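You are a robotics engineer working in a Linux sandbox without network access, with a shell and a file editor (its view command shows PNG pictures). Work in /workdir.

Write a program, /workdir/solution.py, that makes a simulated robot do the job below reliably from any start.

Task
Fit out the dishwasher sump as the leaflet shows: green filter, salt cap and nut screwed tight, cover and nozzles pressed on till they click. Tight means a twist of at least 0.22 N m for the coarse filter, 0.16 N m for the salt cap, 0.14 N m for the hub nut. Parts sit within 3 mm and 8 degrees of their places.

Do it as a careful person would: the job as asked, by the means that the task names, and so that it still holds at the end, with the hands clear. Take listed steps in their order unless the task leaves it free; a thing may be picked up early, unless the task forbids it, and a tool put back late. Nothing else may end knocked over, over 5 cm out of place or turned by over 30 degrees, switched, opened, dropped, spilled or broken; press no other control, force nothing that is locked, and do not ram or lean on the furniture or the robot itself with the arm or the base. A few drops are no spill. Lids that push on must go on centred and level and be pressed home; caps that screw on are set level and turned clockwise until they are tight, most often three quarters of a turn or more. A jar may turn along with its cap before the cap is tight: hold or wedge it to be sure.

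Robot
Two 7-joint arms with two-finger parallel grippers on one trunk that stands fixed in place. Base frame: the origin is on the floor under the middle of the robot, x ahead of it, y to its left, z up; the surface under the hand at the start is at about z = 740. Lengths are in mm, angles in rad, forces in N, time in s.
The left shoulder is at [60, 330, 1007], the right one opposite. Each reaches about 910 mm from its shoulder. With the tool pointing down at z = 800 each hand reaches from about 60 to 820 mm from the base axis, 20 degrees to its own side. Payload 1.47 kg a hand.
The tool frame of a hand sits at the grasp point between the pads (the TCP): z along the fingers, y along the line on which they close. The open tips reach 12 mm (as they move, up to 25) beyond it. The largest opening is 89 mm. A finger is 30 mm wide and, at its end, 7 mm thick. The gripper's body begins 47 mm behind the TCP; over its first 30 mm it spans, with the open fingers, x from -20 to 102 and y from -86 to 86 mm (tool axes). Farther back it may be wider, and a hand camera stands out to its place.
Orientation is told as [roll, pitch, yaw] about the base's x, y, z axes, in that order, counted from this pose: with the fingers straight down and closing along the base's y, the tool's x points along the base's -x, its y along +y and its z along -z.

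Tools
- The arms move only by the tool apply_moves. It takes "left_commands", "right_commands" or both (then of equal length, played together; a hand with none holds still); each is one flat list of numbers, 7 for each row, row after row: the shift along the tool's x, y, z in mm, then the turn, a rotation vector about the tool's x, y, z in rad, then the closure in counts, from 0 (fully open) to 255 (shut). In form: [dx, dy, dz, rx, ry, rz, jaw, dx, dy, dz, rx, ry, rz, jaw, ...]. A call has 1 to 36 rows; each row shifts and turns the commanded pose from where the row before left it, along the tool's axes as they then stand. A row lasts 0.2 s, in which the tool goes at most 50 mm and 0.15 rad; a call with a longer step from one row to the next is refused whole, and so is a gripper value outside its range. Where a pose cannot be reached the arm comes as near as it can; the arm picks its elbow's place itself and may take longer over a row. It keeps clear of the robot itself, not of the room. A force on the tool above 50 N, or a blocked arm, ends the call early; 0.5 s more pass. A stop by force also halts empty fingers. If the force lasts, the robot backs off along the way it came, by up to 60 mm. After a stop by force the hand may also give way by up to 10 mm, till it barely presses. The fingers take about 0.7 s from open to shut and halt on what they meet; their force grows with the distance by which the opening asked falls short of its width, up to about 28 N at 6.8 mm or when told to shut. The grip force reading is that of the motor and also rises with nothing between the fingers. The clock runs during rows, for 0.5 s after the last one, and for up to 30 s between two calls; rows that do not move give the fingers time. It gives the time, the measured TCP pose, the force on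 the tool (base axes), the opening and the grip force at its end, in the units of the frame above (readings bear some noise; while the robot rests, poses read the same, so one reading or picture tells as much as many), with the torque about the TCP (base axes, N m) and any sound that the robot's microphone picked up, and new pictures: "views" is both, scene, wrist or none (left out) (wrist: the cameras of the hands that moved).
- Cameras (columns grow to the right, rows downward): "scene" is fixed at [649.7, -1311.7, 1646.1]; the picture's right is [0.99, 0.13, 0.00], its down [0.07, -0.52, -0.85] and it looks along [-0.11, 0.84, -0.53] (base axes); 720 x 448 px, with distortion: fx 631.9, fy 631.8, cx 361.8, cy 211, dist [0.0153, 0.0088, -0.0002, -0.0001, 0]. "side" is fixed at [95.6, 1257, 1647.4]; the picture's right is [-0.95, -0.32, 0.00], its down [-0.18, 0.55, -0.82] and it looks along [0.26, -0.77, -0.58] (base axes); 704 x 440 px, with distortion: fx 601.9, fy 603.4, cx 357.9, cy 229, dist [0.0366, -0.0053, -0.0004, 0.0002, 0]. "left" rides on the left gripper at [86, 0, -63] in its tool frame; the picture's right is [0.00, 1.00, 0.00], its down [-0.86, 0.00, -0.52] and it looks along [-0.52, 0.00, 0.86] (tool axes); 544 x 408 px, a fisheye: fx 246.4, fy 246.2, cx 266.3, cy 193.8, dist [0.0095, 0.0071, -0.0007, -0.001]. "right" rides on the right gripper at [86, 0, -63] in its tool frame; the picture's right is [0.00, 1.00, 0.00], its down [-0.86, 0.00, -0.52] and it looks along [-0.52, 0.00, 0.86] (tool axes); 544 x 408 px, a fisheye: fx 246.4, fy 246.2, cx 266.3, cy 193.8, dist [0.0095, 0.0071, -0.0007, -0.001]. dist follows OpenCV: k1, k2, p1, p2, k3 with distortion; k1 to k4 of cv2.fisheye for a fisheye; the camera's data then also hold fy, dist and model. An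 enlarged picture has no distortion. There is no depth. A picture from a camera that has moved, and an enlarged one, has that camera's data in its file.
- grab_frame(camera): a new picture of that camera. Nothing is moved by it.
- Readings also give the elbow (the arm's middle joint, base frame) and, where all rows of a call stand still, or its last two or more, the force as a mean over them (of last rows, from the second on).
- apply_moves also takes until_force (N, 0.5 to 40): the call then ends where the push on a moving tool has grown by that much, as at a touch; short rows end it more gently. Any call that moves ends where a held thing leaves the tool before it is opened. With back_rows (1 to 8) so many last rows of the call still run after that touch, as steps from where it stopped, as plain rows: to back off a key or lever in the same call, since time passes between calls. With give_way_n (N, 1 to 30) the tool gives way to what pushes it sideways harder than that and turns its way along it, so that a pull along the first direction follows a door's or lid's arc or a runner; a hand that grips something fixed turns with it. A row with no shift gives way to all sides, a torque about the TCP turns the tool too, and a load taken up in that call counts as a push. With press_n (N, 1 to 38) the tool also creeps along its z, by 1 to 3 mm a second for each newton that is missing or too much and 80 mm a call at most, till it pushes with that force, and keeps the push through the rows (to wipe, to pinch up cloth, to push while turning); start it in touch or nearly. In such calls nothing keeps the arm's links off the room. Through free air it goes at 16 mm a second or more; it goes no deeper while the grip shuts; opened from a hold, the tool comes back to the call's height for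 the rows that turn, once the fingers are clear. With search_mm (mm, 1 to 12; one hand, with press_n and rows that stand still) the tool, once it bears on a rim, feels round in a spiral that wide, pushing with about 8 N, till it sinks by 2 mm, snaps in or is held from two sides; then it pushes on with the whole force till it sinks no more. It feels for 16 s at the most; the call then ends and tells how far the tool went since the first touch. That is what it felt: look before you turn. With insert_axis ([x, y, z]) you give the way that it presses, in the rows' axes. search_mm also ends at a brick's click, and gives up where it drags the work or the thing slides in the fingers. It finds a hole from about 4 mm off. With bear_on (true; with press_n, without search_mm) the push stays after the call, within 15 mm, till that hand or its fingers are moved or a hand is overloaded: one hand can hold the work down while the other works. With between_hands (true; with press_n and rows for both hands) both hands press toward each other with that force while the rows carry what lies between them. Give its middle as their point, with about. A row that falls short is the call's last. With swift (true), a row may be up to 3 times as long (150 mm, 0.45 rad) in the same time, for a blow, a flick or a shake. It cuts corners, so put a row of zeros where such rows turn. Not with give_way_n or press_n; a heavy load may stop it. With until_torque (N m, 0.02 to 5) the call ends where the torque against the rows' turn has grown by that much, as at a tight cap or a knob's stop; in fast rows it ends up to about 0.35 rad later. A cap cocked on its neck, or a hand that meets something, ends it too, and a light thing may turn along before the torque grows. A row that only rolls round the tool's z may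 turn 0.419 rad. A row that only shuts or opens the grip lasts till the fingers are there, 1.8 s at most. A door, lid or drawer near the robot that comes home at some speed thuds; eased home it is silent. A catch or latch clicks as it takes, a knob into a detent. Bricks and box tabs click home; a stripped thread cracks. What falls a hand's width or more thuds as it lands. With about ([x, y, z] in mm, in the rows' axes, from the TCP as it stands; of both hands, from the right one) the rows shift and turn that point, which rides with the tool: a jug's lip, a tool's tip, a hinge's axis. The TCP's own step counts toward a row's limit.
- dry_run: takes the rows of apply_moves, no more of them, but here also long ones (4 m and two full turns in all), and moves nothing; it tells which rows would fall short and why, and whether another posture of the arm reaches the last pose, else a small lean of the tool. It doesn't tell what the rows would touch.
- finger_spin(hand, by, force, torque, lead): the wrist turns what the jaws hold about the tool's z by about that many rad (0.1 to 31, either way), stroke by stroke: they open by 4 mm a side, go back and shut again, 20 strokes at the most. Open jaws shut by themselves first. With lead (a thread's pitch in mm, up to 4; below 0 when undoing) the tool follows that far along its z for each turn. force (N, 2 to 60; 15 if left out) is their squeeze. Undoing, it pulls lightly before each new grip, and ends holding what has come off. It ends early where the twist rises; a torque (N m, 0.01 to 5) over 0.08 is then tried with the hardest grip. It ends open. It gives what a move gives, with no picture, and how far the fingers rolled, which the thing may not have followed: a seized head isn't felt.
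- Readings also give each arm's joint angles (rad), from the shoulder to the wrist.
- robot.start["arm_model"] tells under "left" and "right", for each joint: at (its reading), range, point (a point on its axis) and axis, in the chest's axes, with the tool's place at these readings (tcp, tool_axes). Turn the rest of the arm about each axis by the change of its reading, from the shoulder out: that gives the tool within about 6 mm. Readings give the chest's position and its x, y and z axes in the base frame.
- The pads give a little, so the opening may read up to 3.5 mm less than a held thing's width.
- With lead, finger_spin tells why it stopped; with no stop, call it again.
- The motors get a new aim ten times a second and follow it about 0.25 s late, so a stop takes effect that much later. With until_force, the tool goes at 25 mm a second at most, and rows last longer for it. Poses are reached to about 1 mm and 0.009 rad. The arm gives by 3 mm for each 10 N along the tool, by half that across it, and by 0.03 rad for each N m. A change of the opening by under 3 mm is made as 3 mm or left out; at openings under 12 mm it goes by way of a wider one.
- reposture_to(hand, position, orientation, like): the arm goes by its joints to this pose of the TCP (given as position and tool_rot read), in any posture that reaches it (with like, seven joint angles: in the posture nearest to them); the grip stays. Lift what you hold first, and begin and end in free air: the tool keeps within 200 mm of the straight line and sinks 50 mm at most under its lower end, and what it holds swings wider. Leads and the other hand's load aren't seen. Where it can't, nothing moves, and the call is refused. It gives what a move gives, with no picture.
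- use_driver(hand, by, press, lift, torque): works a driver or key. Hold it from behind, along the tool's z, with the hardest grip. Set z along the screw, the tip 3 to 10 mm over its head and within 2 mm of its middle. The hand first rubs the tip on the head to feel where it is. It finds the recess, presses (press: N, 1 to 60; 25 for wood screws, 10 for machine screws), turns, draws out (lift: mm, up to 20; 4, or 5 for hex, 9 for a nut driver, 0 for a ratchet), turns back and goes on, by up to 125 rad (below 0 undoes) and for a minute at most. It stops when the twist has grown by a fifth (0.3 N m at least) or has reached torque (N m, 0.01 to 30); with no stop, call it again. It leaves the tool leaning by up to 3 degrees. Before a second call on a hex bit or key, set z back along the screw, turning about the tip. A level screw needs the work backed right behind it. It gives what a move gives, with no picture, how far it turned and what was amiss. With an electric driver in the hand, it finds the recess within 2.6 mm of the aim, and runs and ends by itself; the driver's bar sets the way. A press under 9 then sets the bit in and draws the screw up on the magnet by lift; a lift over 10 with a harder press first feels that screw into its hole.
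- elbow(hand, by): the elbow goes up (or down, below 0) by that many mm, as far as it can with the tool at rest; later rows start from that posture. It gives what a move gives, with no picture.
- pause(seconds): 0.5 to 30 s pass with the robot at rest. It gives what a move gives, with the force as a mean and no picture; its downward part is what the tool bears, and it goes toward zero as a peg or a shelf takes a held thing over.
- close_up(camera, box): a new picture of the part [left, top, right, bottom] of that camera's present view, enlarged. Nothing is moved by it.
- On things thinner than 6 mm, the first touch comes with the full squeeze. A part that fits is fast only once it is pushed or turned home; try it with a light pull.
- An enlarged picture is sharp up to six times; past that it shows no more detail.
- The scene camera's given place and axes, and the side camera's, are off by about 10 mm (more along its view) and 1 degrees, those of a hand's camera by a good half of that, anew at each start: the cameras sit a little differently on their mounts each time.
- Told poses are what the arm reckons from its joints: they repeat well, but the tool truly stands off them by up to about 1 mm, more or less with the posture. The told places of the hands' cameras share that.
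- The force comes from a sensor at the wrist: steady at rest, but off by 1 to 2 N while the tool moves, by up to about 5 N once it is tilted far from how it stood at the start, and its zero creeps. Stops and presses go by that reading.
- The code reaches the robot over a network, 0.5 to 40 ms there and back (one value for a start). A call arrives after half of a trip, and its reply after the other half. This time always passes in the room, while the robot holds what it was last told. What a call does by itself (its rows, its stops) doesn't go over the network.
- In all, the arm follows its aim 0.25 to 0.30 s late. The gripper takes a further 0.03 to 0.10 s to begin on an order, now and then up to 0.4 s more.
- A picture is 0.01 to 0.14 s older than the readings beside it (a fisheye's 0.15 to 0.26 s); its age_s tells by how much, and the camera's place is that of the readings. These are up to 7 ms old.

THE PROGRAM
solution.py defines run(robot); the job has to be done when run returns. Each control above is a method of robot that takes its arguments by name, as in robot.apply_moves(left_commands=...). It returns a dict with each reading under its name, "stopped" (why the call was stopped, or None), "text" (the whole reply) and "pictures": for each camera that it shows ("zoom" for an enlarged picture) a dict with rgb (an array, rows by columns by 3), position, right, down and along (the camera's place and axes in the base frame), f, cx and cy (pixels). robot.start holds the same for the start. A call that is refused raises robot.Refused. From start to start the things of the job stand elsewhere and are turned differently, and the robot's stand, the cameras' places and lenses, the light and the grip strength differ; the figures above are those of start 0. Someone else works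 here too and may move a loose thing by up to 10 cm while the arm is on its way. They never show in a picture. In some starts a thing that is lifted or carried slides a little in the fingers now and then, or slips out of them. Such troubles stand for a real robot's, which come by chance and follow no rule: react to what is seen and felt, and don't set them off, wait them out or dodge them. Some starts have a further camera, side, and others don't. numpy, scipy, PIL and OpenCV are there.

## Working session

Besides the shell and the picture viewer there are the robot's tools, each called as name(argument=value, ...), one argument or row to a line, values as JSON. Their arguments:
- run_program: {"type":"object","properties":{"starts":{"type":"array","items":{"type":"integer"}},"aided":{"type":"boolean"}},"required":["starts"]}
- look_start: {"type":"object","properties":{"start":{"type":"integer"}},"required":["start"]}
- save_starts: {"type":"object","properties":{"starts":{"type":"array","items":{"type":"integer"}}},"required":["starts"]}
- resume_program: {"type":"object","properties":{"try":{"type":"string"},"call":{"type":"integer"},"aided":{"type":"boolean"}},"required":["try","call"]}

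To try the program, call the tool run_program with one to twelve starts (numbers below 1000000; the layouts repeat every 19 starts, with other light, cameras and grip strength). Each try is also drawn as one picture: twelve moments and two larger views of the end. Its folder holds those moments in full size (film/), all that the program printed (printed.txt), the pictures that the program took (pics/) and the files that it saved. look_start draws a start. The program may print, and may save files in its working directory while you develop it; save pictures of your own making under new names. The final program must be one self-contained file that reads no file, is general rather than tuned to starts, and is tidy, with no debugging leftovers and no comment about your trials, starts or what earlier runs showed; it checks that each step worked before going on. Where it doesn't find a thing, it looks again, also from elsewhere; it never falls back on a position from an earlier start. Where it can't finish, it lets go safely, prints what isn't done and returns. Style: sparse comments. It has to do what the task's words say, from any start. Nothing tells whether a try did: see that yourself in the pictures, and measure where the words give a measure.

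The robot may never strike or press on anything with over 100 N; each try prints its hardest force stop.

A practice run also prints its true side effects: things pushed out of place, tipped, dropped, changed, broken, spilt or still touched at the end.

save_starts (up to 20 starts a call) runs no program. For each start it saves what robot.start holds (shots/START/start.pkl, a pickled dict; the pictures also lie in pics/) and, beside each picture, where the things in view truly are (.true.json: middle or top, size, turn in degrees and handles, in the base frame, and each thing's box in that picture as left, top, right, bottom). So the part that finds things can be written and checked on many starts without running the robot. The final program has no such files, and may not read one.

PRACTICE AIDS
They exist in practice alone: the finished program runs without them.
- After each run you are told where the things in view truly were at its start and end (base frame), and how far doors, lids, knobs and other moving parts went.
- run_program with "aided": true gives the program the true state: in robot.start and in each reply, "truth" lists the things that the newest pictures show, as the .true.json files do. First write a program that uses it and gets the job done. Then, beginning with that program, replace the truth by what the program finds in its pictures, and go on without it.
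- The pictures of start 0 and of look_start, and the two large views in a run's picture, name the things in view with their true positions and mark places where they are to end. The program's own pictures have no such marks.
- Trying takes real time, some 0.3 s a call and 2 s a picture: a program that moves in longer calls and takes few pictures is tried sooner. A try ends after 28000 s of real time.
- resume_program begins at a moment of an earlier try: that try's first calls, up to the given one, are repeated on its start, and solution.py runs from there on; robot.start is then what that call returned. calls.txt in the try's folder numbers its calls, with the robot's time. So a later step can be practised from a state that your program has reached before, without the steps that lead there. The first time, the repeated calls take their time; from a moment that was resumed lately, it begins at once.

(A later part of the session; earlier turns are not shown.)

```bash
cd /workdir && cat src/e_plan.py src/f_robot.py
```

```text
# ---------------------------------------------------------------- planning

class Thing:
    """A thing in the room. Once it is fitted, it rides on its base."""

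    def __init__(self, kind, pose):
        self.kind, self.place, self.base, self.drawn = kind, pose, None, None
        self.lost = self.fast = False

    @property
    def pose(self):
        return self.base.pose @ self.place if self.base else self.place

    def put(self, pose, base=None):
        self.place, self.base, self.lost = base.pose.inv() @ pose if base else pose, base, False

    @property
    def centre(self):
        return self.pose(self.kind.shape.centre)

    @property
    def tilt(self):
        return angle(self.pose.axis, Z)

    def relief(self):
        corners = self.pose(self.kind.shape.corners)
        if self.drawn is None or np.abs(corners - self.drawn[0]).max() > 0.7:
            low = np.clip(corners.min(0)[:2] - CORNER, 0, EXTENT - 1).astype(int)
            high = np.clip(corners.max(0)[:2] - CORNER + 2, 1, EXTENT).astype(int)
            heights = self.kind.shape.relief(self.pose, *(np.arange(a, b) for a, b in zip(CORNER + low, CORNER + high)))
            self.drawn = corners, np.s_[low[0]:high[0], low[1]:high[1]], heights
        return self.drawn[1:]


class Terrain:
    """The height of things seen from above, on a grid of 1 mm."""

    def __init__(self, things, floor=TABLE):
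        self.plain = np.full(EXTENT, floor, np.float32)
        for thing in things:
            cells, heights = thing.relief()
            self.plain[cells] = np.maximum(self.plain[cells], heights)
        self.grown = {0: self.plain}

    def height(self, points, margin=0):
        if margin not in self.grown:
            half = round(0.42 * margin + 0.1)
            square = cv2.dilate(self.plain, np.ones((2 * half + 1,) * 2, np.uint8))
            self.grown[margin] = cv2.dilate(square, cv2.getStructuringElement(cv2.MORPH_CROSS, (3, 3)), iterations=margin - half)
        cells = np.clip(np.rint(points[..., :2] - CORNER), 0, EXTENT - 1).astype(int)
        return self.grown[margin][cells[..., 0], cells[..., 1]]

    def gap(self, points, margin):
        """How far the points stay above everything within `margin` of them."""
        return (points[..., 2] - self.height(points, margin)).min(-1)


class Stance:
    """A pose of the tool, reached from `lead` away, with the jaws at `width` and opening by `gape`."""

    def __init__(self, tool, width, gape=0.0, cost=0.0, lead=0 * Z):
        self.tool, self.width, self.gape, self.cost, self.lead = tool, width, gape, cost, lead
        self.hold, self.part, self.hand, self.joints, self.agreement = None, None, None, None, 0.0

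    def on(self, part, cost=0.0, lead=0 * Z):
        """This hold, given in a part's frame, with the part at that pose."""
        stance = Stance(part @ self.tool, self.width, self.gape, self.cost + cost, lead)
        stance.hold, stance.part = self, part
        return stance

    def dearer(self, cost):
        stance = copy.copy(self)
        stance.cost += cost
        return stance

    def nets(self):
        both = [gripper_points(round(min(width, OPEN))) for width in {self.width, self.width + self.gape}]
        return [self.tool(np.concatenate(net)) for net in zip(*both)]

    def crowding(self, terrain):
        """0 in free air, more beside things, and infinite where the gripper would touch them."""
        fingers, body = self.nets()
        for lead in (0 * Z, self.lead) if self.lead.any() else (0 * Z,):
            if terrain.gap(fingers + lead, 1) < -0.3 or terrain.gap(body + lead, 5) < 2:
                return np.inf
        return 1.0 * (terrain.gap(fingers, 5) < -0.3) + 1.0 * (terrain.gap(body, 15) < 8)


def pinch(width, point, R, offset, depth):
    """The tool pose that has the point between the pads, `depth` behind the tips and `offset` off their middle."""
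    return Pose(point - R @ [offset, 0, reach(width) - depth], R)


def upright_holds(kind, leans):
    """Ways to take a standing part from above, in its own frame."""
    if kind in NOZZLES:
        return [Stance(pinch(18, 13.5 * Z, tool_down(np.pi, 1.5), -12.5, 5.9), 18, gape, cost) for gape, cost in ((12, 0), (6, 1))]
    width, tips = kind.grip
    sites = {PLATE: [(44, np.pi / 2, width, 0)],
             SPRAY_ARM: [(0, 0, width, 0), (45, 0, 41, 1.5), (75, 0, 36.7, 3)]}.get(kind, [(0, 0, width, 0)])
    holds = []
    for (x, yaw, width, cost), lean, offset, gape, flip in itertools.product(sites, leans, (0, 7, -7), (14, 7), (1, -1)):
        rise = (PAD + offset * np.sign(lean)) * abs(np.sin(lean))
        if rise < (kind.height - tips - 2) / 2 and (flip > 0 or x):
            tool = pinch(width, np.array([flip * x, 0, tips + rise]), tool_down(yaw, lean), offset, 0)
            holds.append(Stance(tool, width, gape, cost + 8 * abs(lean) + abs(offset) / 7 + 1.2 * (gape < 14)))
    return sorted(holds, key=lambda hold: hold.cost)


def lying_holds(kind, tilt):
    """Ways to take a part that leans toward its x by `tilt`: across its waist, or a nozzle by its ends."""
    width, height = kind.waist
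    holds = []
    for side, lean, offset, depth, gape in itertools.product((0, np.pi), np.arange(-6, 7) * 0.175, (0, 6, -6, 11, -11),
                                                             (7.5, 5.5, 4), (12, 6)):
        cost = 2 * abs(lean) + abs(offset) / 8 + (7.5 - depth) / 2 + (gape < 12)
        R = turn(-tilt * Y) @ tool_down(side, lean)
        holds.append(Stance(pinch(width, height * Z, R, offset, depth), width, gape, cost))
        if kind in NOZZLES and abs(tilt - np.pi / 2) < 0.15:
            R = turn(-np.pi / 2 * Y) @ tool_down(side + np.pi / 2, lean)
            holds.append(Stance(pinch(22, 11 * Z, R, offset, depth), 22, gape, cost + 1))
    return holds


def landing(kind, hold):
    """How to let go of a held part over a flat floor, so that it rests in its usual way or else in another.

    Gives (cost, its pose over the origin), or None.
    """
    points, found = np.concatenate([net[::3] for net in hold.nets()]), []
    for (rank, tilt), sign, slant in itertools.product(enumerate(kind.tilts[:3]), (1, -1), (0, 0.15, -0.15, 0.3, -0.3, 0.42, -0.42)):
        pose = resting(kind.shape, sign * tilt + slant, 0, 0, 0, 0)
        drop = max(0.0, 1 - pose(points)[:, 2].min())
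        if drop < 6 and (pose @ hold.tool).axis[2] < -0.4:
            found.append((10 * rank + 8 * abs(slant) + 0.4 * drop, pose + drop * Z))
    return min(found, key=lambda each: each[0], default=None)


def lies(pose):
    return abs(pose.axis[2]) < 0.76


def turns_of(kind, pose, count=24):
    """The poses that a grip can't tell from this one. A lying part's x points down."""
    if lies(pose):
        return [Pose(pose.p, turn(bearing(pose.axis) * Z) @ turn(angle(pose.axis, Z) * Y))]
    return [pose.spun(a) for a in np.linspace(0, TAU, 2 if kind.folds == 2 else count, endpoint=False)]


def vantages(hand, point, distance):
    """Ways for the hand's camera to see the point: (tool pose, line of sight, lean, mm farther off than asked)."""
    outward = bearing(point - hand.shoulder)
    leans = [0 * Z, -0.6 * heading(outward + np.pi / 2)] + [0.33 * heading(outward + k * np.pi / 2) for k in range(4)]
    for lean, yaw, farther in itertools.product(leans, outward + np.arange(12) * TAU / 12, (0, 60, 140)):
        R = turn(lean) @ tool_down(yaw)
        ray = R @ turn(-0.1 * Y) @ hand.lens.mount.axis
        yield Pose(point - (distance + farther) * ray - R @ hand.lens.mount.p, R), ray, norm(lean), farther


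def unlike(ray, other):
    """The cost of a line of sight that is too near another one."""
    return 12 * max(0, 0.7 - angle(ray, other))


# ---------------------------------------------------------------- getting about and looking round

class Cell:
    """The two hands and what they know of the table."""

    def __init__(self, robot):
        readings = dict(robot.start)
        self.hands = [Hand(robot, side, readings) for side in ("left", "right")]
        self.things, self.table, self.unknown, self.room = [], None, FURNITURE, TABLE
        self.dice, self.daring, self.upset = np.random.default_rng(0), 0.0, False

    def the(self, kind):
        return next((thing for thing in self.things if thing.kind is kind), None)

    def others(self, *things):
        return [thing for thing in self.things if thing not in things and not thing.lost]

    def terrain(self, *without, besides=()):
        return Terrain([*self.others(*without), *besides], np.maximum(self.unknown, self.room))

    def nearest(self, point):
        return min(self.hands, key=lambda hand: norm(point - hand.shoulder))

    def arm_clear(self, hand, terrain, joints):
        """Which of these postures keep the arm off the things and off the robot itself."""
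        limbs, other = hand.chain.limbs(joints), self.hands[hand is self.hands[0]]
        gripper = hand.chain.carry(joints, gripper_points(round(OPEN))[1][::8])
        clear = terrain.gap(limbs, 50) > 50
        for points, post, room in ((limbs, other.shoulder, 215), (limbs, other.home.p, 180), (limbs, MAST, 115),
                                   (gripper, other.shoulder, 150), (gripper, hand.shoulder, 88), (gripper, MAST, 150)):
            clear &= np.linalg.norm((points - post)[..., :2], axis=-1).min(-1) > room
        return clear

    def rate(self, hand, terrain, stances):
        """Gives each stance its posture, and adds to its cost how cramped it is."""
        for stance in stances:
            stance.hand = hand
            stance.cost += stance.crowding(terrain) + self.daring * self.dice.random()
        free = [stance for stance in stances if stance.cost < np.inf]
        if free:
            joints = hand.postures([stance.tool for stance in free])
            leads = hand.chain.near([stance.tool + stance.lead for stance in free], joints)
            slack = np.minimum(hand.chain.slack(joints), hand.chain.slack(leads) + 0.05)
            fine = self.arm_clear(hand, terrain, np.nan_to_num(joints)) & self.arm_clear(hand, terrain, np.nan_to_num(leads))
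            costs = 6 * np.maximum(0.35 - slack, 0) + 0.05 * np.abs(joints - hand.joints).sum(1)
            costs += sum(4 * (np.abs(joints - posture).max(1) < 0.25) for posture in hand.shunned)
            for stance, posture, cost in zip(free, joints, np.where(fine & (slack > 0.1), costs, np.inf)):
                stance.joints, stance.cost = posture, stance.cost + cost

    def choose(self, hand, terrain, stances, limit=np.inf):
        """The cheapest stance that the hand can take, or None."""
        stances, best = sorted(stances, key=lambda stance: stance.cost), None
        for first in range(0, len(stances), 36):
            batch = [stance for stance in stances[first:first + 36] if stance.cost < limit]
            self.rate(hand, terrain, batch)
            for stance in batch:
                if stance.cost < limit:
                    best, limit = stance, stance.cost
        return best

    def cross(self, hand, goal, joints):
        """Goes up, over and down to the goal, no higher than it must."""
        terrain, chain = self.terrain(hand.load), hand.chain
        fingers, body = gripper_points(round(hand.width))
        points = np.r_[fingers[::5], body, hand.hold.tool.local(hand.load.kind.shape.points[::3]) if hand.load else body[:0]]
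        for level in np.arange(min(hand.aim.p[2], goal.p[2]), 1200, 25):
            start, end = hand.raised(hand.aim, level), hand.raised(goal, level)
            ends = chain.near([start, end], [hand.joints, joints])
            if chain.slack(ends[int(start is hand.aim):]).min() < -0.1 or np.isnan(ends).any():
                continue
            stops = chain.stops(*ends)
            path = np.concatenate([np.linspace(a, b, 24) for a, b in zip([ends[0]] + stops, stops)])
            if terrain.gap(chain.carry(path, points), 15).min() > 16 and terrain.gap(chain.limbs(path), 50).min() > 50:
                if start is not hand.aim:
                    hand.go(hand.aim + min(30, level - hand.aim.p[2]) * Z, start)
                with contextlib.suppress(Refusal):
                    hand.glide(end, ends[1])
                    if end is not goal:
                        hand.go(goal + min(30, level - goal.p[2]) * Z, goal, pace=30)
                    return
        raise Setback(f"no free way was found for the {hand.side} hand")

    def park(self, hand):
        if norm(hand.aim.p - hand.home.p) > 20:
            self.cross(hand, hand.home, hand.chain.postures([hand.home])[0])

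    def travel(self, hand, goal, joints):
        self.park(self.hands[hand is self.hands[0]])
        try:
            self.cross(hand, goal, joints)
        except Setback:
            hand.shunned.append(joints)
            raise

    def look(self, hand, point, radius, *subjects):
        """A picture in which all but the subjects count as standing in the way."""
        if hand.load:
            hand.load.put(hand.carried)
        blinds = [(thing.kind.shape, thing.pose) for thing in self.others(*subjects)
                  if thing.kind not in FIXTURES[1:] and norm(thing.centre - point) < thing.kind.shape.radius + radius + 80]
        return hand.look(point, radius, blinds)

    def go_see(self, hand, point, distance, wish, *subjects):
        """Goes to the vantage that `wish(tool, line of sight)` likes best."""
        hand.set_jaws(OPEN)
        around, stances = self.terrain(*subjects), []
        for tool, ray, lean, farther in vantages(hand, point, distance):
            hidden = around.gap(point - np.outer(np.arange(12, distance, 6), ray), 5) < 0
            stances.append(Stance(tool, OPEN, cost=wish(tool, ray) + lean + farther / 50 + 3 * hidden, lead=-12 * Z))
        stance = self.choose(hand, self.terrain(), stances)
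        if not stance:
            raise Setback(f"the {hand.side} hand found no place to look from")
        self.travel(hand, stance.tool, stance.joints)
        hand.rest()

    def visit(self, hand, point, radius, distance, wish, *subjects):
        self.go_see(hand, point, distance, wish, *subjects)
        return self.look(hand, point, radius, *subjects)

    def circle(self, hand, point, radius, distance, *subjects):
        """Two pictures from different sides."""
        first = self.visit(hand, point, radius, distance, lambda tool, ray: 0, *subjects)
        return [first, self.visit(hand, point, radius, distance, lambda tool, ray: unlike(ray, point - first.camera.p), *subjects)]

    def survey(self):
        views = []
        for hand in self.hands:
            for k, y in enumerate((520, 310, 105)):
                for x in (330, 520, 700)[::(-1) ** k]:
                    point = np.array([x, y * hand.outward, TABLE])
                    views.append(self.visit(hand, point, 175, 450, lambda tool, ray: 6 * abs(angle(ray, -Z) - 0.15), *self.things))
        return Atlas(views)

    def spot(self, atlas, kind, floor, x, y, yaw, tilts):
        """A first fit to pictures from afar: (pose, score)."""
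        views = facing(atlas.views, np.array([x, y, floor]), 1 if kind is SUMP else 3)
        known = doubt((30, 30, 8 if kind is SUMP else 2), (0.01, 0.01, 0.3)) if kind in FIXTURES else doubt((5, 5, 3), 0.3)
        return best_fit(kind, rest_poses(kind, x, y, yaw, floor, tilts), views, known, 1.0)

    def free_cells(self, things):
        return self.table & (Terrain(things).plain[::CELL, ::CELL] < TABLE + 1)

    def find_fixture(self, atlas, kind):
        allowed = ndimage.binary_erosion(self.free_cells([] if kind is SUMP else self.others()), iterations=28)
        if kind is LEAFLET:
            allowed = np.outer(atlas.xs > self.the(SUMP).centre[0] + 150, np.ones(len(atlas.ys), bool))
        places = [place for place in atlas.places(kind, TABLE, allowed, 3) if place[0] > 0.3]
        if not places:
            raise Setback(f"the {kind.name} was not seen")
        if kind is LEAFLET:
            return resting(kind.shape, 0, places[0][3], *places[0][1:3], TABLE)
        fits = [(likeness, *self.spot(atlas, kind, TABLE, *place, [0])) for likeness, *place in places if likeness > 0.6 * places[0][0]]
        pose = max(fits, key=lambda each: 0.3 * each[0] + each[2])[1]
        return Pose([*pose.p[:2], TABLE], turn(pose.yaw * Z))

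    def find_parts(self, atlas):
        """Gives the likeliest places to the parts, each place to one."""
        wanted, fixtures = collections.Counter(STEPS), Terrain(self.things)
        allowed = self.free_cells([self.the(SUMP), self.the(LEAFLET)])
        places = [(*place, kind) for kind in wanted for place in atlas.places(kind, TABLE + BOARD, allowed, wanted[kind] + 3)]
        for likeness, x, y, yaw, kind in sorted(places, key=lambda place: -place[0] - place[4].shape.radius / 300):
            point = np.array([x, y, TABLE])
            taken = Terrain([thing for thing in self.things if thing.kind in STEPS]).height(point, 5) > TABLE
            if wanted[kind] and not taken:
                wanted[kind] -= 1
                floor = float(fixtures.height(point))
                self.things.append(Thing(kind, self.spot(atlas, kind, floor, x, y, yaw, kind.tilts[:1])[0]))
        for kind in wanted.elements():
            self.things.append(Thing(kind, Pose(self.the(SUMP).centre)))
            self.things[-1].lost = True

    def calibrate(self, hand):
        """Finds how the hand's camera sits by looking at the sump from all round, and levels the hand's readings."""
        sump, views = self.the(SUMP), []
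        point = sump.pose([0, 0, DECK + 10])

        def fresh(tool, ray):
            nearest = min((norm(turn_of(tool.R @ view.tool.R.T)) for view in views), default=2)
            leaning = min((angle(tool.axis, view.tool.axis) for view in views), default=1)
            return 2 * max(0, 1.1 - nearest) + 12 * max(0, 0.3 - leaning)

        for _ in range(6):
            views.append(self.visit(hand, point, 150, 280, fresh, sump))
        level, lens = doubt((30, 30, 5), (0.003, 0.003, 0.2)), hand.lens
        for start in (0 * Z, 10 * Z, -10 * Z, 8 * X, -8 * X, 8 * Y, -8 * Y):
            lens.mount = lens.told @ Pose(start)
            pose, _ = fit(SUMP.shape, sump.pose, views, np.geomspace(14, 5, 11), level, None, lens)
            pose, agreement = fit(SUMP.shape, pose, views, np.geomspace(4, 0.4, 11), level, Pose(pose.p, turn(pose.yaw * Z)), lens)
            if agreement > 0.48:
                break
        else:
            lens.mount = lens.told
            raise Setback(f"the {hand.side} camera did not make out the sump")
        shift = (TABLE - pose.p[2]) * Z if hand is self.hands[0] else sump.pose.p - pose.p
        hand.offset, hand.aim = hand.offset + shift, hand.aim + shift
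        sump.put(Pose(pose.p + shift, turn(pose.yaw * Z)))

    def settle(self, part, views):
        """Refits a part with what it rests on taken into account."""
        kind, pose, terrain = part.kind, part.pose, self.terrain(part)
        tilt = min(kind.tilts, key=lambda tilt: abs(tilt - part.tilt))
        if abs(tilt - part.tilt) < 0.12:
            level = pose.turned(swing(pose.axis, turn(bearing(pose.axis) * Z) @ turn(tilt * Y) @ Z), part.centre)
            points = level(kind.shape.points)
            sunk = terrain.gap(points, 0)
            if abs(sunk) < 2.5 and np.ptp(terrain.height(points[points[:, 2] < points[:, 2].min() + 3], 1)) < 1 or (
                    abs(sunk) < 2.5 and abs(tilt - part.tilt) < 0.03):
                sway = (0.003, 0.003, 0.3)
                part.put(fit(kind.shape, level + -sunk * Z, views, FINE, doubt((5, 5, 0.3), sway))[0])

    def study(self, hand, part):
        """Pins down how a part lies, from near by. False if it isn't where it was thought to be."""
        kind, point, radius = part.kind, part.centre, part.kind.shape.radius
        views = self.circle(hand, point, radius + 18, 145 + 1.1 * radius, part)
        floor, best = float(self.terrain(part).height(point)), (None, 0)
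        for tilts in (kind.tilts[:1], kind.tilts[1:]):
            poses = [part.pose] + rest_poses(kind, *point[:2], part.pose.yaw, floor, tilts)
            best = max(best, best_fit(kind, poses, views, doubt(10, 0.5), 0.3), key=lambda each: each[1])
            if best[1] > SURE:
                break
        if best[1] < LIKELY:
            return False
        part.put(best[0])
        self.settle(part, views)
        return True

    def search(self, part):
        """Looks for a part round its last place, and then all over the table."""
        kind, last = part.kind, part.centre
        for wide in (False, True):
            part.lost = True
            atlas = self.survey() if wide else Atlas(self.circle(self.nearest(last), last, 170, 330, part))
            known = [thing for thing in self.others() if thing.kind in STEPS and (thing.base or thing.kind is kind or not wide)]
            fits = []
            for floor in (TABLE + BOARD, TABLE + DECK):
                allowed = self.free_cells(known + [self.the(LEAFLET)])
                allowed &= self.free_cells([self.the(SUMP)]) == (floor < TABLE + DECK)
                for likeness, x, y, yaw in atlas.places(kind, floor, allowed, 3):
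                    if likeness > 0.25:
                        ground = float(self.terrain().height(np.array([x, y, 0])))
                        fits.append(self.spot(atlas, kind, ground, x, y, yaw, kind.tilts))
            for pose, score in sorted(fits, key=lambda each: -each[1])[:3 if wide else 1]:
                part.put(pose)
                if self.study(self.nearest(part.centre), part):
                    for other in self.others(part):
                        other.lost = other.kind in STEPS and not other.base and norm(other.centre - part.centre) < 12
                    return
        part.place, part.lost = Pose(last), True
        raise Setback(f"the {kind.name} was not found")
```

```bash
cd /workdir && cat src/g_job.py
```

```text
# ---------------------------------------------------------------- the job

# where round its place a part is tried, in turn
NUDGES = [0 * Z] + [r * heading(k * TAU / 6 + r) for r in (1.2, 2.4) for k in range(6)]

# how far a carried part, or a nozzle, is likely to have moved along and about the tool's axes
HELD = {False: ((0.3, 0.1, 2), (0.01, 0.05, 0.01)), True: ((1, 0.1, 0.3), (0.01, 0.03, 0.01))}


class Job(Cell):
    def seats(self, part):
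        """The poses in which a part can be set on its place."""
        kind, sump = part.kind, self.the(SUMP)
        if kind in NOZZLES:
            arm = self.the(SPRAY_ARM)
            used = [thing.place.p[0] for thing in self.things if thing.base is arm]
            free = [x for x in NOZZLES[kind] if all(abs(x - other) > 10 for other in used)]
            frame = arm.pose if arm.base else sump.pose @ Pose(SPRAY_ARM.seat)
            return [pose for x in free[:2] if abs(x) == abs(free[0]) for pose in turns_of(kind, Pose(frame(x * X + kind.seat)))]
        pitch, turns = kind.thread[:2] if kind.thread else (0, 0)
        return turns_of(kind, (sump.pose @ Pose(kind.seat) + pitch * turns * Z).spun(TAU * turns))

    def setting(self, hand, terrain, part, hold, limit=np.inf):
        """The best stance in which the hand sets a part on its place."""
        stances = []
        for seat in self.seats(part):
            lead = STANDOFF * Z - 65 * unit((seat @ hold.tool).axis * [1, 1, 0]) if part.kind in NOZZLES else STANDOFF * Z
            stances.append(hold.on(seat, lead=lead))
        return self.choose(hand, terrain, stances, limit)

    def settings(self, terrain, part):
        """(hold, stance at the seat) for the holds with which either hand can fit the part, cheapest first."""
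        found = [(hold, self.setting(hand, terrain, part, hold))
                 for hand in self.hands for hold in upright_holds(part.kind, (0, 0.2, -0.2))]
        return sorted((each for each in found if each[1]), key=lambda each: each[1].cost)

    def grasp(self, terrain, kind, pose, settings):
        """The best grasp from which a part at this pose goes straight to its place, or None."""
        if angle(pose.axis, Z) > 0.7 and kind not in NOZZLES:
            return None
        best, lead = None, 20 * (Z if lies(pose) else pose.axis)
        for hold, setting in settings:
            stances = [hold.on(each, setting.cost - hold.cost, lead) for each in turns_of(kind, pose)]
            best = self.choose(setting.hand, terrain, stances, best.cost if best else np.inf) or best
        return best

    def clearings(self, terrain, kind, shoulders, near):
        """Flat, free points of the table and the boards that these shoulders reach with ease, the best first."""
        plain, inland, found = terrain.plain[::CELL, ::CELL], ndimage.binary_erosion(self.table, iterations=15), []
        for floor in (TABLE, TABLE + BOARD):
            room = CELL * ndimage.distance_transform_edt(inland & (np.abs(plain - floor) < 1.5)) - min(kind.shape.radius, 50)
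            for cell in 10 * np.argwhere(room[::10, ::10] > 10):
                point = np.array([*(CORNER + CELL * cell), floor])
                strain = sum(max(0, abs(norm((point - shoulder)[:2]) - 460) - 140) for shoulder in shoulders)
                strain += max(0, 250 - norm((point - self.the(SUMP).pose([*TOWER, 0]))[:2]))
                found.append((strain / 25 - min(room[tuple(cell)], 55) / 12 + norm(point - near) / 400, point))
        points = []
        for _, point in sorted(found, key=lambda each: each[0]):
            if all(norm(point - other) > 45 for other in points):
                points.append(point)
            if len(points) == 8:
                break
        return points

    def releases(self, hand, terrain, kind, hold, points):
        """The stances in which the hand can put a held part down at these points, cheapest first."""
        stances, lands = [], landing(kind, hold)
        for (rank, point), yaw in itertools.product(enumerate(points), np.arange(12) * TAU / 12) if lands else ():
            pose = Pose(point, turn(yaw * Z)) @ lands[1]
            under = pose(kind.shape.points)
            if terrain.height(under, 5).max() < point[2] + 2 and terrain.height(under).min() > point[2] - 2:
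                stances.append(hold.on(pose + 1.0 * Z, lands[0] + 0.4 * rank, STANDOFF * Z))
        self.rate(hand, terrain, stances)
        return sorted((stance for stance in stances if stance.cost < np.inf), key=lambda stance: stance.cost)

    def detour(self, part, settings):
        """A grasp and a release that leave the part where, and the way up, it can be taken for fitting; or None."""
        kind, pose, terrain = part.kind, part.pose, self.terrain(part)
        if part.tilt < 0.7 and kind not in NOZZLES:
            holds = upright_holds(kind, (0, 0.2, -0.2, 0.4, -0.4, 0.6, -0.6))
            stances = [hold.on(each, 0, 20 * pose.axis) for hold in holds for each in turns_of(kind, pose)]
        else:
            holds = lying_holds(kind, part.tilt if lies(pose) else np.pi * (part.tilt > 1)) if kind.waist else []
            skews = (0, 0.3, -0.3, 0.6, -0.6, 0.9, -0.9)[:7 if kind in NOZZLES else 3]
            stances = [hold.on(each.turned(turn(skew * Z), each(kind.waist[1] * Z)), 5 * abs(skew), 20 * Z)
                       for hold, each, skew in itertools.product(holds, turns_of(kind, pose, 4), skews) if abs(skew) < hold.gape / 13]
        stances = [stance for stance in stances if stance.crowding(terrain) < np.inf]
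        landings = {hold: landing(kind, hold) for hold in {stance.hold for stance in stances}}
        options = []
        for hand in self.hands:
            left = [stance for stance in stances if landings[stance.hold]]
            for _ in range(3):
                grasp = self.choose(hand, terrain, [stance.dearer(landings[stance.hold][0]) for stance in left])
                if grasp:
                    options.append(grasp)
                    left = [stance for stance in left if norm(turn_of(stance.hold.tool.R @ grasp.hold.tool.R.T)) > 0.1]
        for grasp in sorted(options, key=lambda stance: stance.cost):
            shoulders = [grasp.hand.shoulder] + [setting.hand.shoulder for _, setting in settings[:1]]
            points = self.clearings(terrain, kind, shoulders, part.centre)
            for release in self.releases(grasp.hand, terrain, kind, grasp.hold, points)[:10]:
                tilt = min(kind.tilts, key=lambda tilt: abs(tilt - angle(release.part.axis, Z)))
                floor = float(terrain.height(release.part.p))
                rest = resting(kind.shape, tilt, bearing(release.part.axis), *release.part(kind.shape.centre)[:2], floor)
                rest = rest.spun(release.part.yaw - rest.yaw) if tilt == 0 else rest
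                if not settings or tilt != kind.tilts[0] or self.grasp(terrain, kind, rest, settings):
                    return grasp, release

    def pick(self, part, grasp):
        hand, kind = grasp.hand, part.kind
        hand.set_jaws(grasp.width + grasp.gape)
        self.travel(hand, grasp.tool + (grasp.lead + 20 * Z), grasp.joints)
        if hand.play(line(hand.aim, grasp.tool + grasp.lead, 5) + line(grasp.tool + grasp.lead, grasp.tool, 4), until_force=6):
            raise Setback(f"the fingers met something beside the {kind.name}")
        hand.rest()
        view = self.look(hand, part.centre, min(kind.shape.radius + 8, 90), part)
        pose, agreement = fit(kind.shape, part.pose, [view], (2,) + FINE, doubt((2, 2, 0.2), (0.005, 0.005, 0.03)))
        if len(view.edges(kind.shape, part.pose)[0]) < 30:
            pose = part.pose
        elif agreement < SEEN:
            raise Setback(f"the {kind.name} is no longer where it was")
        error = (grasp.tool.p + pose(kind.shape.centre) - part.centre - hand.pose.p) * [1, 1, 0]
        if norm(error) > 0.8:
            hand.move(hand.aim + error)
        hand.set_jaws(0)
        if abs(hand.width - grasp.width) > min(0.5 * grasp.width, 6):
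            raise Setback(f"the fingers did not close on the {kind.name}")
        hand.load, hand.hold = part, Stance(pose.inv() @ hand.pose, hand.width, grasp.gape)
        part.put(pose)
        hand.go(hand.aim + grasp.lead, hand.aim + (grasp.lead + 15 * Z), pace=10)

    def check_grip(self, hand, shift, twist):
        """Measures how the load sits in the fingers, given how far it may have moved along the tool's axes.

        True if it has slid much further than that.
        """
        kind, hold = hand.load.kind, hand.hold
        hand.rest()
        view = self.look(hand, hand.carried(kind.shape.centre), min(kind.shape.radius + 8, 90), hand.load)
        guess = view.tool @ hold.tool.inv()
        pose, agreement = fit(kind.shape, guess, [view], (2,) + FINE, doubt(shift, twist, view.tool.R))
        if agreement < max(SEEN, 0.8 * hold.agreement):
            pads = view.tool([0, 0, reach(hand.width) - 6])
            guesses = [guess.turned(turn(a * view.tool.R[:, 1]), pads) + -drop * Z for a in (0, -0.2, 0.2) for drop in (0, 3, 6, 10)]
            pose, agreement = max([(pose, agreement + 0.05)] + [
                fit(kind.shape, each, [view], (3, 2) + FINE, doubt((3, 0.3, 3), (0.02, 0.2, 0.02), view.tool.R)) for each in guesses],
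                key=lambda each: each[1])
        if agreement < SEEN + 0.05:
            raise Setback(f"the {kind.name} has moved in the fingers")
        hold.tool, hold.agreement = pose.inv() @ view.tool, agreement
        return norm(pose.p - guess.p) > 3 or angle(pose.axis, guess.axis) > 0.07

    def let_go(self, hand, base=None):
        part, pose = hand.load, hand.carried
        hand.load = None
        part.put(pose, base)
        hand.set_jaws(hand.hold.width + hand.hold.gape)
        hand.go(hand.aim + 30 * Z, pace=10)

    def put_down(self, hand, release):
        self.travel(hand, release.tool + release.lead, release.joints)
        hand.tare()
        hand.move(release.tool + -2.5 * Z, 3, until_force=4)
        hand.ease_off()
        self.let_go(hand)

    def unload(self, hand):
        part, terrain = hand.load, self.terrain(hand.load)
        points = self.clearings(terrain, part.kind, [hand.shoulder], hand.aim.p)
        releases = self.releases(hand, terrain, part.kind, hand.hold, points)
        if not releases:
            raise Setback(f"no place was found to put the {part.kind.name} down")
        self.put_down(hand, releases[0])

    def shift(self, part, settings=()):
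        """Moves a loose part to a free place. False if no way to do that is found."""
        plan = self.detour(part, settings)
        if plan:
            self.pick(part, plan[0])
            self.put_down(plan[0].hand, plan[1])
        return bool(plan)

    def bring_out(self, part):
        """Moves a part into the open if it would be hemmed in once the parts before it are on the sump."""
        kind, sump = part.kind, self.the(SUMP)
        earlier = [Thing(each, sump.pose @ Pose(each.seat)) for each in STEPS[:STEPS.index(kind)] if each not in NOZZLES]
        settings, later = self.settings(self.terrain(part), part), self.terrain(part, besides=earlier)
        grasp = self.grasp(later, kind, part.pose, settings)
        if (not grasp or grasp.crowding(later)) and self.study(self.nearest(part.centre), part):
            self.shift(part, settings)

    def dislodge(self, part, settings):
        """Shifts a part, if need be with the spray arm turned aside; or else shifts a part that hems it in."""
        arm = self.the(SPRAY_ARM)
        if self.shift(part, settings):
            return
        if arm.base and norm((part.centre - arm.pose.p)[:2]) < 280:
            self.turn_arm(bearing(arm.base.pose.local(part.centre) - SPRAY_ARM.seat) + np.pi / 2, 0.2)
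            if self.shift(part, settings):
                return
        gaps = {thing: np.linalg.norm(thing.pose(thing.kind.shape.points) - part.centre, axis=1).min() - part.kind.shape.radius
                for thing in self.others(part) if thing.kind in STEPS and not thing.base}
        for thing in sorted(gaps, key=gaps.get):
            if gaps[thing] < 70 and self.study(self.nearest(thing.centre), thing) and self.shift(thing):
                return
        raise Setback(f"no way was found to take the {part.kind.name}")

    def take(self, part):
        """Gets the part into a hand that can fit it, by way of a free place if need be."""
        sump, arm = self.the(SUMP), self.the(SPRAY_ARM)
        for _ in range(5):
            if arm.base and abs(wrap(sump.pose.yaw - arm.pose.yaw, np.pi)) > 0.2:
                self.turn_arm(0, 0.1)
            if part.lost or not self.study(self.nearest(part.centre), part):
                self.search(part)
            terrain = self.terrain(part)
            settings = self.settings(terrain, part)
            if not settings:
                raise Setback(f"the place of the {part.kind.name} is out of reach")
            grasp = self.grasp(terrain, part.kind, part.pose, settings)
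            if grasp:
                self.pick(part, grasp)
                self.check_grip(grasp.hand, (0.05, 0.7, 2) if lies(part.pose) else (1, 1, 0.3), 0.05)
                return grasp.hand
            self.dislodge(part, settings)
        raise Setback(f"the {part.kind.name} would not stay as it was put")

    def sight_sump(self, hand, point):
        sump = self.the(SUMP)
        view = self.look(hand, (point + sump.pose([0, 0, DECK])) / 2, 115, sump)
        pose, agreement = fit(SUMP.shape, sump.pose, [view], (2.5, 2) + FINE[:-2], doubt((3, 3, 0.4), (0.001, 0.001, 0.03)))
        if agreement < SEEN:
            raise Setback("the sump is no longer where it was")
        sump.put(Pose(pose.p, turn(pose.yaw * Z)))

    def sight_arm(self, views, span):
        """Finds how the spray arm has turned, within `span`, and tipped on its hub."""
        arm, sump = self.the(SPRAY_ARM), self.the(SUMP)
        level = Pose(sump.pose(SPRAY_ARM.seat), turn(arm.pose.yaw * Z))
        fits = [fit(SPRAY_ARM.shape, level.spun(a), views, (3, 2) + FINE[:-2], doubt(0.5, (0.01, 0.01, 0.1)))
                for a in np.linspace(-span, span, 2 * int(span / 0.06) + 1)]
        pose, agreement = max(fits, key=lambda each: each[1])
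        if agreement < SEEN:
            raise Setback("the spray arm was not seen")
        arm.put(pose, sump)

    def bring(self, hand, over):
        """Carries the load to this height over its place and measures the grip there. Gives its seat."""
        part = hand.load
        for _ in range(3):
            setting = self.setting(hand, self.terrain(part), part, hand.hold)
            if not setting:
                break
            self.travel(hand, setting.tool + setting.lead + over * Z, setting.joints)
            if not self.check_grip(hand, *HELD[part.kind in NOZZLES]):
                return setting.part
        raise Setback(f"the {part.kind.name} can't be fitted with this grip")

    def insert(self, hand):
        """Lowers the load onto its place on the sump, feeling round it if need be, and lets go."""
        part, kind, sump = hand.load, hand.load.kind, self.the(SUMP)
        entry = kind.entry - (kind.thread[0] * kind.thread[1] if kind.thread else 0)
        seat = sump.pose.inv() @ self.bring(hand, entry - 8)
        self.sight_sump(hand, sump.pose(seat.p))
        goal, clicks = sump.pose @ seat @ hand.hold.tool, hand.clicks
        hand.go(goal + (entry + 8) * Z, pace=10)
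        hand.tare()
        for nudge in NUDGES[:1 if kind.clicks else None]:
            hand.move(goal + (nudge + (entry + 4) * Z), 10)
            hand.sink(goal.p[2], 21 if kind.clicks else 5)
            hand.ease_off()
            if hand.pose.p[2] - goal.p[2] < (8.5 if kind.clicks else np.clip(entry - 3, 3.5, 6)):
                break
        else:
            raise Setback(f"the {kind.name} did not go onto its place")
        part.fast = kind.clicks and hand.clicks > clicks
        self.let_go(hand, sump)
        part.put(sump.pose @ seat, sump)

    def plug(self, hand):
        """Slides the held nozzle into its socket, which gives way if it is met head on, and presses it in."""
        part, arm = hand.load, self.the(SPRAY_ARM)
        planned = self.bring(hand, 0)
        seat = Pose(arm.pose.local(planned.p), turn((planned.yaw - arm.pose.yaw) * Z))
        views = [self.look(hand, arm.pose(seat([0, 0, 9])), 50, arm)]
        self.sight_arm(views, 0.2)
        upright = turn((arm.pose @ seat).yaw * Z)
        hand.go(Pose(arm.pose(seat.p), upright) @ hand.hold.tool + STANDOFF * Z, pace=20)
        hand.rest()
        views.append(self.look(hand, arm.pose(seat([0, 0, 9])), 28, arm))
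        socket, agreement = fit(SOCKET, arm.pose @ seat, views, (2,) + FINE, doubt((3, 3, 0.7), 0.001))
        if agreement < SEEN:
            raise Setback("the socket was not seen")
        goal, outward = Pose(socket.p, upright) @ hand.hold.tool, unit((socket.p - arm.pose.p) * [1, 1, 0])
        hand.go(goal + (18 * Z - 4 * outward), pace=10)
        hand.tare()
        hand.sink(goal.p[2] + 9, 2.5, 12)
        touch, clicks = hand.pose.p[2], hand.clicks
        for _ in range(5):
            if -hand.felt @ outward < 3 or touch - hand.pose.p[2] < 1:
                hand.bear(4.5, 1.4 * outward, 0)
        hand.sink(touch - 9, 8)
        if touch - hand.pose.p[2] < 2.5:
            raise Setback(f"the {part.kind.name} did not find its socket")
        if hand.clicks == clicks:
            hand.sink(touch - 9, 18, 7)
        hand.ease_off()
        part.fast = hand.clicks > clicks
        arm.put(arm.pose.spun(wrap(bearing(hand.carried.p - arm.pose.p) - bearing(outward))), arm.base)
        self.let_go(hand, arm)
        part.put(arm.pose @ seat, arm)

    def inspect(self, part, play):
        """Makes sure that a part sits level on its place, at most `play` above it. If not, it counts as loose again."""
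        kind, base, radius, views = part.kind, part.base, part.kind.shape.radius, []
        hand = min(self.hands, key=lambda hand: norm(hand.aim.p - part.centre))
        for _ in range(2):
            seen = [unit(part.centre - view.camera.p) for view in views]
            self.go_see(hand, part.centre, 145 + 1.1 * radius, lambda tool, ray: sum(unlike(ray, other) for other in seen), part)
            if kind in NOZZLES:
                self.sight_arm([self.look(hand, part.centre, 60, base, part)], 0.3)
            else:
                self.sight_sump(hand, part.centre)
            if part.fast and kind.clicks:
                return
            views.append(self.look(hand, part.centre, radius + 20, part))
            seat = base.pose @ Pose([*part.place.p[:2], kind.seat[2]], part.place.R)
            spins = np.arange(0, TAU / kind.folds, 0.3) if kind is IMPELLER else [0]
            pose, agreement = max((fit(kind.shape, seat.spun(a) + rise * Z, views, (2,) + FINE, doubt((0.6, 0.6, 3), (0.05, 0.05, 0.2)))
                                   for a in spins for rise in np.arange(0, play, 3)), key=lambda each: each[1])
            off = seat.local(pose.p)
            if agreement > SEEN and norm(off[:2]) < 2.2 and -3 < off[2] < play and angle(pose.axis, seat.axis) < 0.08:
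                part.put(seat.spun(pose.yaw - seat.yaw) + max(off[2], 0) * Z, base)
                return
        part.put(part.pose, base if part.fast else None)
        raise Setback(f"the {kind.name} does not sit on its place")

    def either(self, terrain, holds, *poses):
        """The best stance in which either hand takes a thing at the first of these poses, and can go on to the last."""
        options = []
        for hand in self.hands:
            first, last = ([hold.on(pose, lead=STANDOFF * Z) for hold in holds] for pose in (poses[0], poses[-1]))
            self.rate(hand, terrain, first + last)
            options += [(a.cost + b.cost, a) for a, b in zip(first, last)
                        if a.cost + b.cost < np.inf and hand.chain.slack(hand.chain.near([b.tool], a.joints))[0] > 0.1]
        if not options:
            raise Setback("neither hand reaches the work")
        return min(options, key=lambda each: each[0])[1]

    def press_home(self, part):
        """Pushes a part that sits on its place down with the shut fingers till it clicks."""
        holds = [Stance(pinch(0, part.kind.height * Z, tool_down(yaw), 0, 0), 0) for yaw in np.arange(12) * TAU / 12]
        stance = self.either(self.terrain(part), holds, Pose(part.pose.p))
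        hand = stance.hand
        hand.set_jaws(0)
        self.travel(hand, stance.tool + stance.lead, stance.joints)
        hand.go(stance.tool + 8 * Z, pace=10)
        hand.tare()
        clicks = hand.clicks
        hand.sink(stance.tool.p[2], 33, 24)
        hand.ease_off()
        part.fast = hand.clicks > clicks
        hand.go(stance.tool + stance.lead, pace=10)

    def screw(self, part):
        """Turns a cap that sits on its thread clockwise, stroke by stroke, till it is tight."""
        kind, sump = part.kind, self.the(SUMP)
        pitch, turns, needed, given = kind.thread
        hold, terrain = upright_holds(kind, [0])[0], self.terrain(part)
        hold.gape, hold.cost = 52 if kind.folds else 12, 0
        strokes = []
        for hand in self.hands:
            stances = [hold.on(part.pose.spun(-a), lead=STANDOFF * Z) for a in np.arange(48) * TAU / 48]
            free = [stance.crowding(terrain) < np.inf for stance in stances]
            self.rate(hand, terrain, stances)
            for k, stance in enumerate(stances):
                if stance.cost < np.inf:
                    run = next((n for n in range(48) if not free[(k + n) % 48]), 48) - 1
                    room = 2.85 - hand.chain.sense * stance.joints[6]
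                    strokes.append((min(run * TAU / 48, room, 5.0), stance))
        if not strokes:
            raise Setback(f"the {kind.name} is out of reach")
        sweep, stance = max(strokes, key=lambda each: each[0] - 0.5 * each[1].cost)
        hand = stance.hand
        hand.set_jaws(hold.width + hold.gape)
        self.travel(hand, stance.tool + stance.lead, stance.joints)
        hand.rest()
        self.sight_sump(hand, part.pose.p)
        first = stance.part.yaw

        def grip_at(a):
            return Pose(part.pose.p, turn((first - a) * Z)) @ hold.tool

        if hand.move(grip_at(0), 4, until_force=6):
            raise Setback(f"the fingers met the {kind.name}")
        turned = skip = done = 0.0
        for _ in range(int(TAU * (turns + 1) / min(sweep, 1.8)) + 3):
            now, skip = skip + done, (first - part.pose.yaw + 0.02) % np.pi - 0.02 if kind.folds else 0
            hand.go(*(grip_at(a) for a in np.linspace(now, skip, int(abs(now - skip) / 0.13) + 2)[1:]))
            hand.set_jaws(0)
            if abs(hand.width - hold.width + 1) > 3:
                raise Setback(f"the fingers did not close on the {kind.name}")
            bare, done, stopped = hand.twist, 0.0, None
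            while not stopped and done < sweep - skip - 0.02:
                ahead = TAU * turns - 0.5 - turned - done
                by = min(sweep - skip - done, ahead if ahead > 0.05 else 1.0)
                before = hand.pose
                steps = np.linspace(0, by, int(by / (0.14 if ahead > 0.05 else 0.04)) + 2)[1:]
                stopped = hand.play([hand.aim.spun(a) + -pitch * a / TAU * Z for a in steps], until_torque=0.6 * needed)
                done += (turn_of(before.R.T @ hand.pose.R)[2]) % TAU if stopped else by
            for _ in range(18 if stopped else 0):
                if hand.twist - bare > given:
                    break
                hand.play([hand.aim.spun(a) for a in np.array([1, 2, 3]) * (0.008 if kind.folds else 0.011)])
            strain = hand.twist
            hand.set_jaws(hold.width + hold.gape)
            turned += done
            drop = min(pitch * done / TAU, max(0, part.place.p[2] - kind.seat[2]))
            part.put(part.pose.spun(-done) + -drop * Z, sump)
            if stopped and strain - hand.twist > 1.25 * needed:
                part.fast = True
                hand.go(hand.aim + 30 * Z, pace=10)
                return
        raise Setback(f"the {kind.name} did not get tight")

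    def regain(self):
        """Finds the sump anew, and the spray arm on it."""
        sump, arm = self.the(SUMP), self.the(SPRAY_ARM)
        views = self.circle(self.nearest(sump.centre), sump.centre, 190, 320, sump, arm)
        pose, agreement = fit(SUMP.shape, sump.pose, views, (6, 4, 3, 2) + FINE[:-2], doubt((10, 10, 0.4), (0.001, 0.001, 0.1)))
        if agreement < SEEN:
            pose = self.find_fixture(self.survey(), SUMP)
        sump.put(Pose(pose.p, turn(pose.yaw * Z)))
        if arm.base:
            self.sight_arm(views, np.pi / 2)

    def turn_arm(self, goal, limit):
        """Turns the spray arm on its hub till it lies at this angle to the sump."""
        arm, sump = self.the(SPRAY_ARM), self.the(SUMP)
        holds = [Stance(pinch(width, np.array([x, 0, 4]), tool_down(yaw), 0, 0), width, 14, (115 - abs(x)) / 40)
                 for x, width in ((115, 30.7), (-115, 30.7), (75, 36.7), (-75, 36.7)) for yaw in (0, np.pi)]
        for _ in range(7):
            self.regain()
            error = np.clip(wrap(sump.pose.yaw + goal - arm.pose.yaw, np.pi), -0.7, 0.7)
            if abs(error) < limit:
                return
            terrain = self.terrain(arm, *(thing for thing in self.things if thing.base is arm))
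            level = Pose(arm.pose.p, turn(arm.pose.yaw * Z))
            grasp = self.either(terrain, holds, level, level.spun(error))
            hand = grasp.hand
            hand.set_jaws(grasp.width + grasp.gape)
            self.travel(hand, grasp.tool + grasp.lead, grasp.joints)
            if hand.move(grasp.tool, 4, until_force=5):
                raise Setback("the fingers met the spray arm")
            hand.set_jaws(0)
            hand.play([grasp.tool.turned(turn(a * Z), level.p) for a in np.linspace(0, error, int(abs(error) / 0.03) + 2)[1:]])
            hand.set_jaws(grasp.width + grasp.gape)
            hand.go(hand.aim + STANDOFF * Z, pace=10)
            arm.put(arm.pose.spun(error), sump)
        raise Setback("the spray arm would not stay as it was turned")

    def fit_part(self, part):
        kind = part.kind
        if not part.base:
            (self.plug if kind in NOZZLES else self.insert)(self.take(part))
        if (kind.thread or kind.clicks) and not part.fast:
            self.inspect(part, 12 if kind.thread else 9)
            (self.screw if kind.thread else self.press_home)(part)
        self.inspect(part, 2.7)

    def withdraw(self):
        """Gets the hands off the work and empty."""
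        for hand in self.hands:
            if hand.load and hand.load.lost:
                hand.load.place, hand.load = Pose([*hand.carried.p[:2], TABLE]), None
            if hand.aim.p[2] < TABLE + 200:
                if not hand.load and hand.jaw == 255 and hand.width > 1:
                    hand.set_jaws(hand.width + 10)
                hand.move(hand.aim + 40 * Z, 10)
            if hand.load:
                self.unload(hand)

    def persist(self, step, *arguments, attempts=8):
        for attempt in range(attempts):
            try:
                self.daring = 0.5 * attempt
                if self.upset:
                    self.withdraw()
                if self.upset and self.unknown == TABLE:
                    self.regain()
                self.upset = False
                return step(*arguments)
            except Setback as setback:
                trouble, self.upset = setback, True
                print(f"Setback: {setback}.")
        raise trouble

    def retire(self):
        self.withdraw()
        for hand in self.hands:
            self.park(hand)

    def get_bearings(self):
        self.things, self.unknown = [], FURNITURE
        for hand in self.hands:
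            self.park(hand)
        atlas = self.survey()
        self.table = atlas.table()
        rear = atlas.xs > atlas.xs[self.table.any(1).argmax()] + 380
        furnished = rear[:, None] & ~ndimage.binary_dilation(self.table, iterations=8)
        self.room = np.where(furnished, FURNITURE, TABLE).repeat(CELL, 0).repeat(CELL, 1)
        for kind in FIXTURES[:2]:
            self.things.append(Thing(kind, self.find_fixture(atlas, kind)))
        self.unknown = TABLE + 75
        for hand in self.hands:
            self.calibrate(hand)
        atlas = Atlas(atlas.views)
        for kind in FIXTURES[2:]:
            self.things.append(Thing(kind, self.find_fixture(atlas, kind)))
        self.find_parts(atlas)
        self.unknown = TABLE

    def do(self, kind):
        sump = self.the(SUMP)
        loose = [thing for thing in self.things if thing.kind in STEPS and not thing.base]
        for part in loose if kind in (STEPS[0], SPRAY_ARM) else ():
            beside = np.abs(sump.pose.local(part.centre)[:2]) - [149, 90]
            if part.kind is not kind and not part.lost and norm(np.maximum(beside, 0)) < 100:
                with contextlib.suppress(Setback):
                    self.persist(self.bring_out, part, attempts=2)
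        self.persist(self.fit_part, min(loose, key=lambda part: (part.kind is not kind, part.lost, norm(part.centre - sump.centre))))


def run(robot):
    job, left = Job(robot), list(STEPS)
    try:
        job.persist(job.get_bearings, attempts=3)
        while left:
            job.do(left[0])
            left.pop(0)
        job.persist(job.turn_arm, 0, 0.012)
    except Setback as setback:
        print(f"Gave up: {setback}. Not done: {', '.join(kind.name for kind in left) or 'lining up the spray arm'}.")
    try:
        job.persist(job.retire, attempts=3)
    except Setback:
        print("The hands could not be drawn back.")
```

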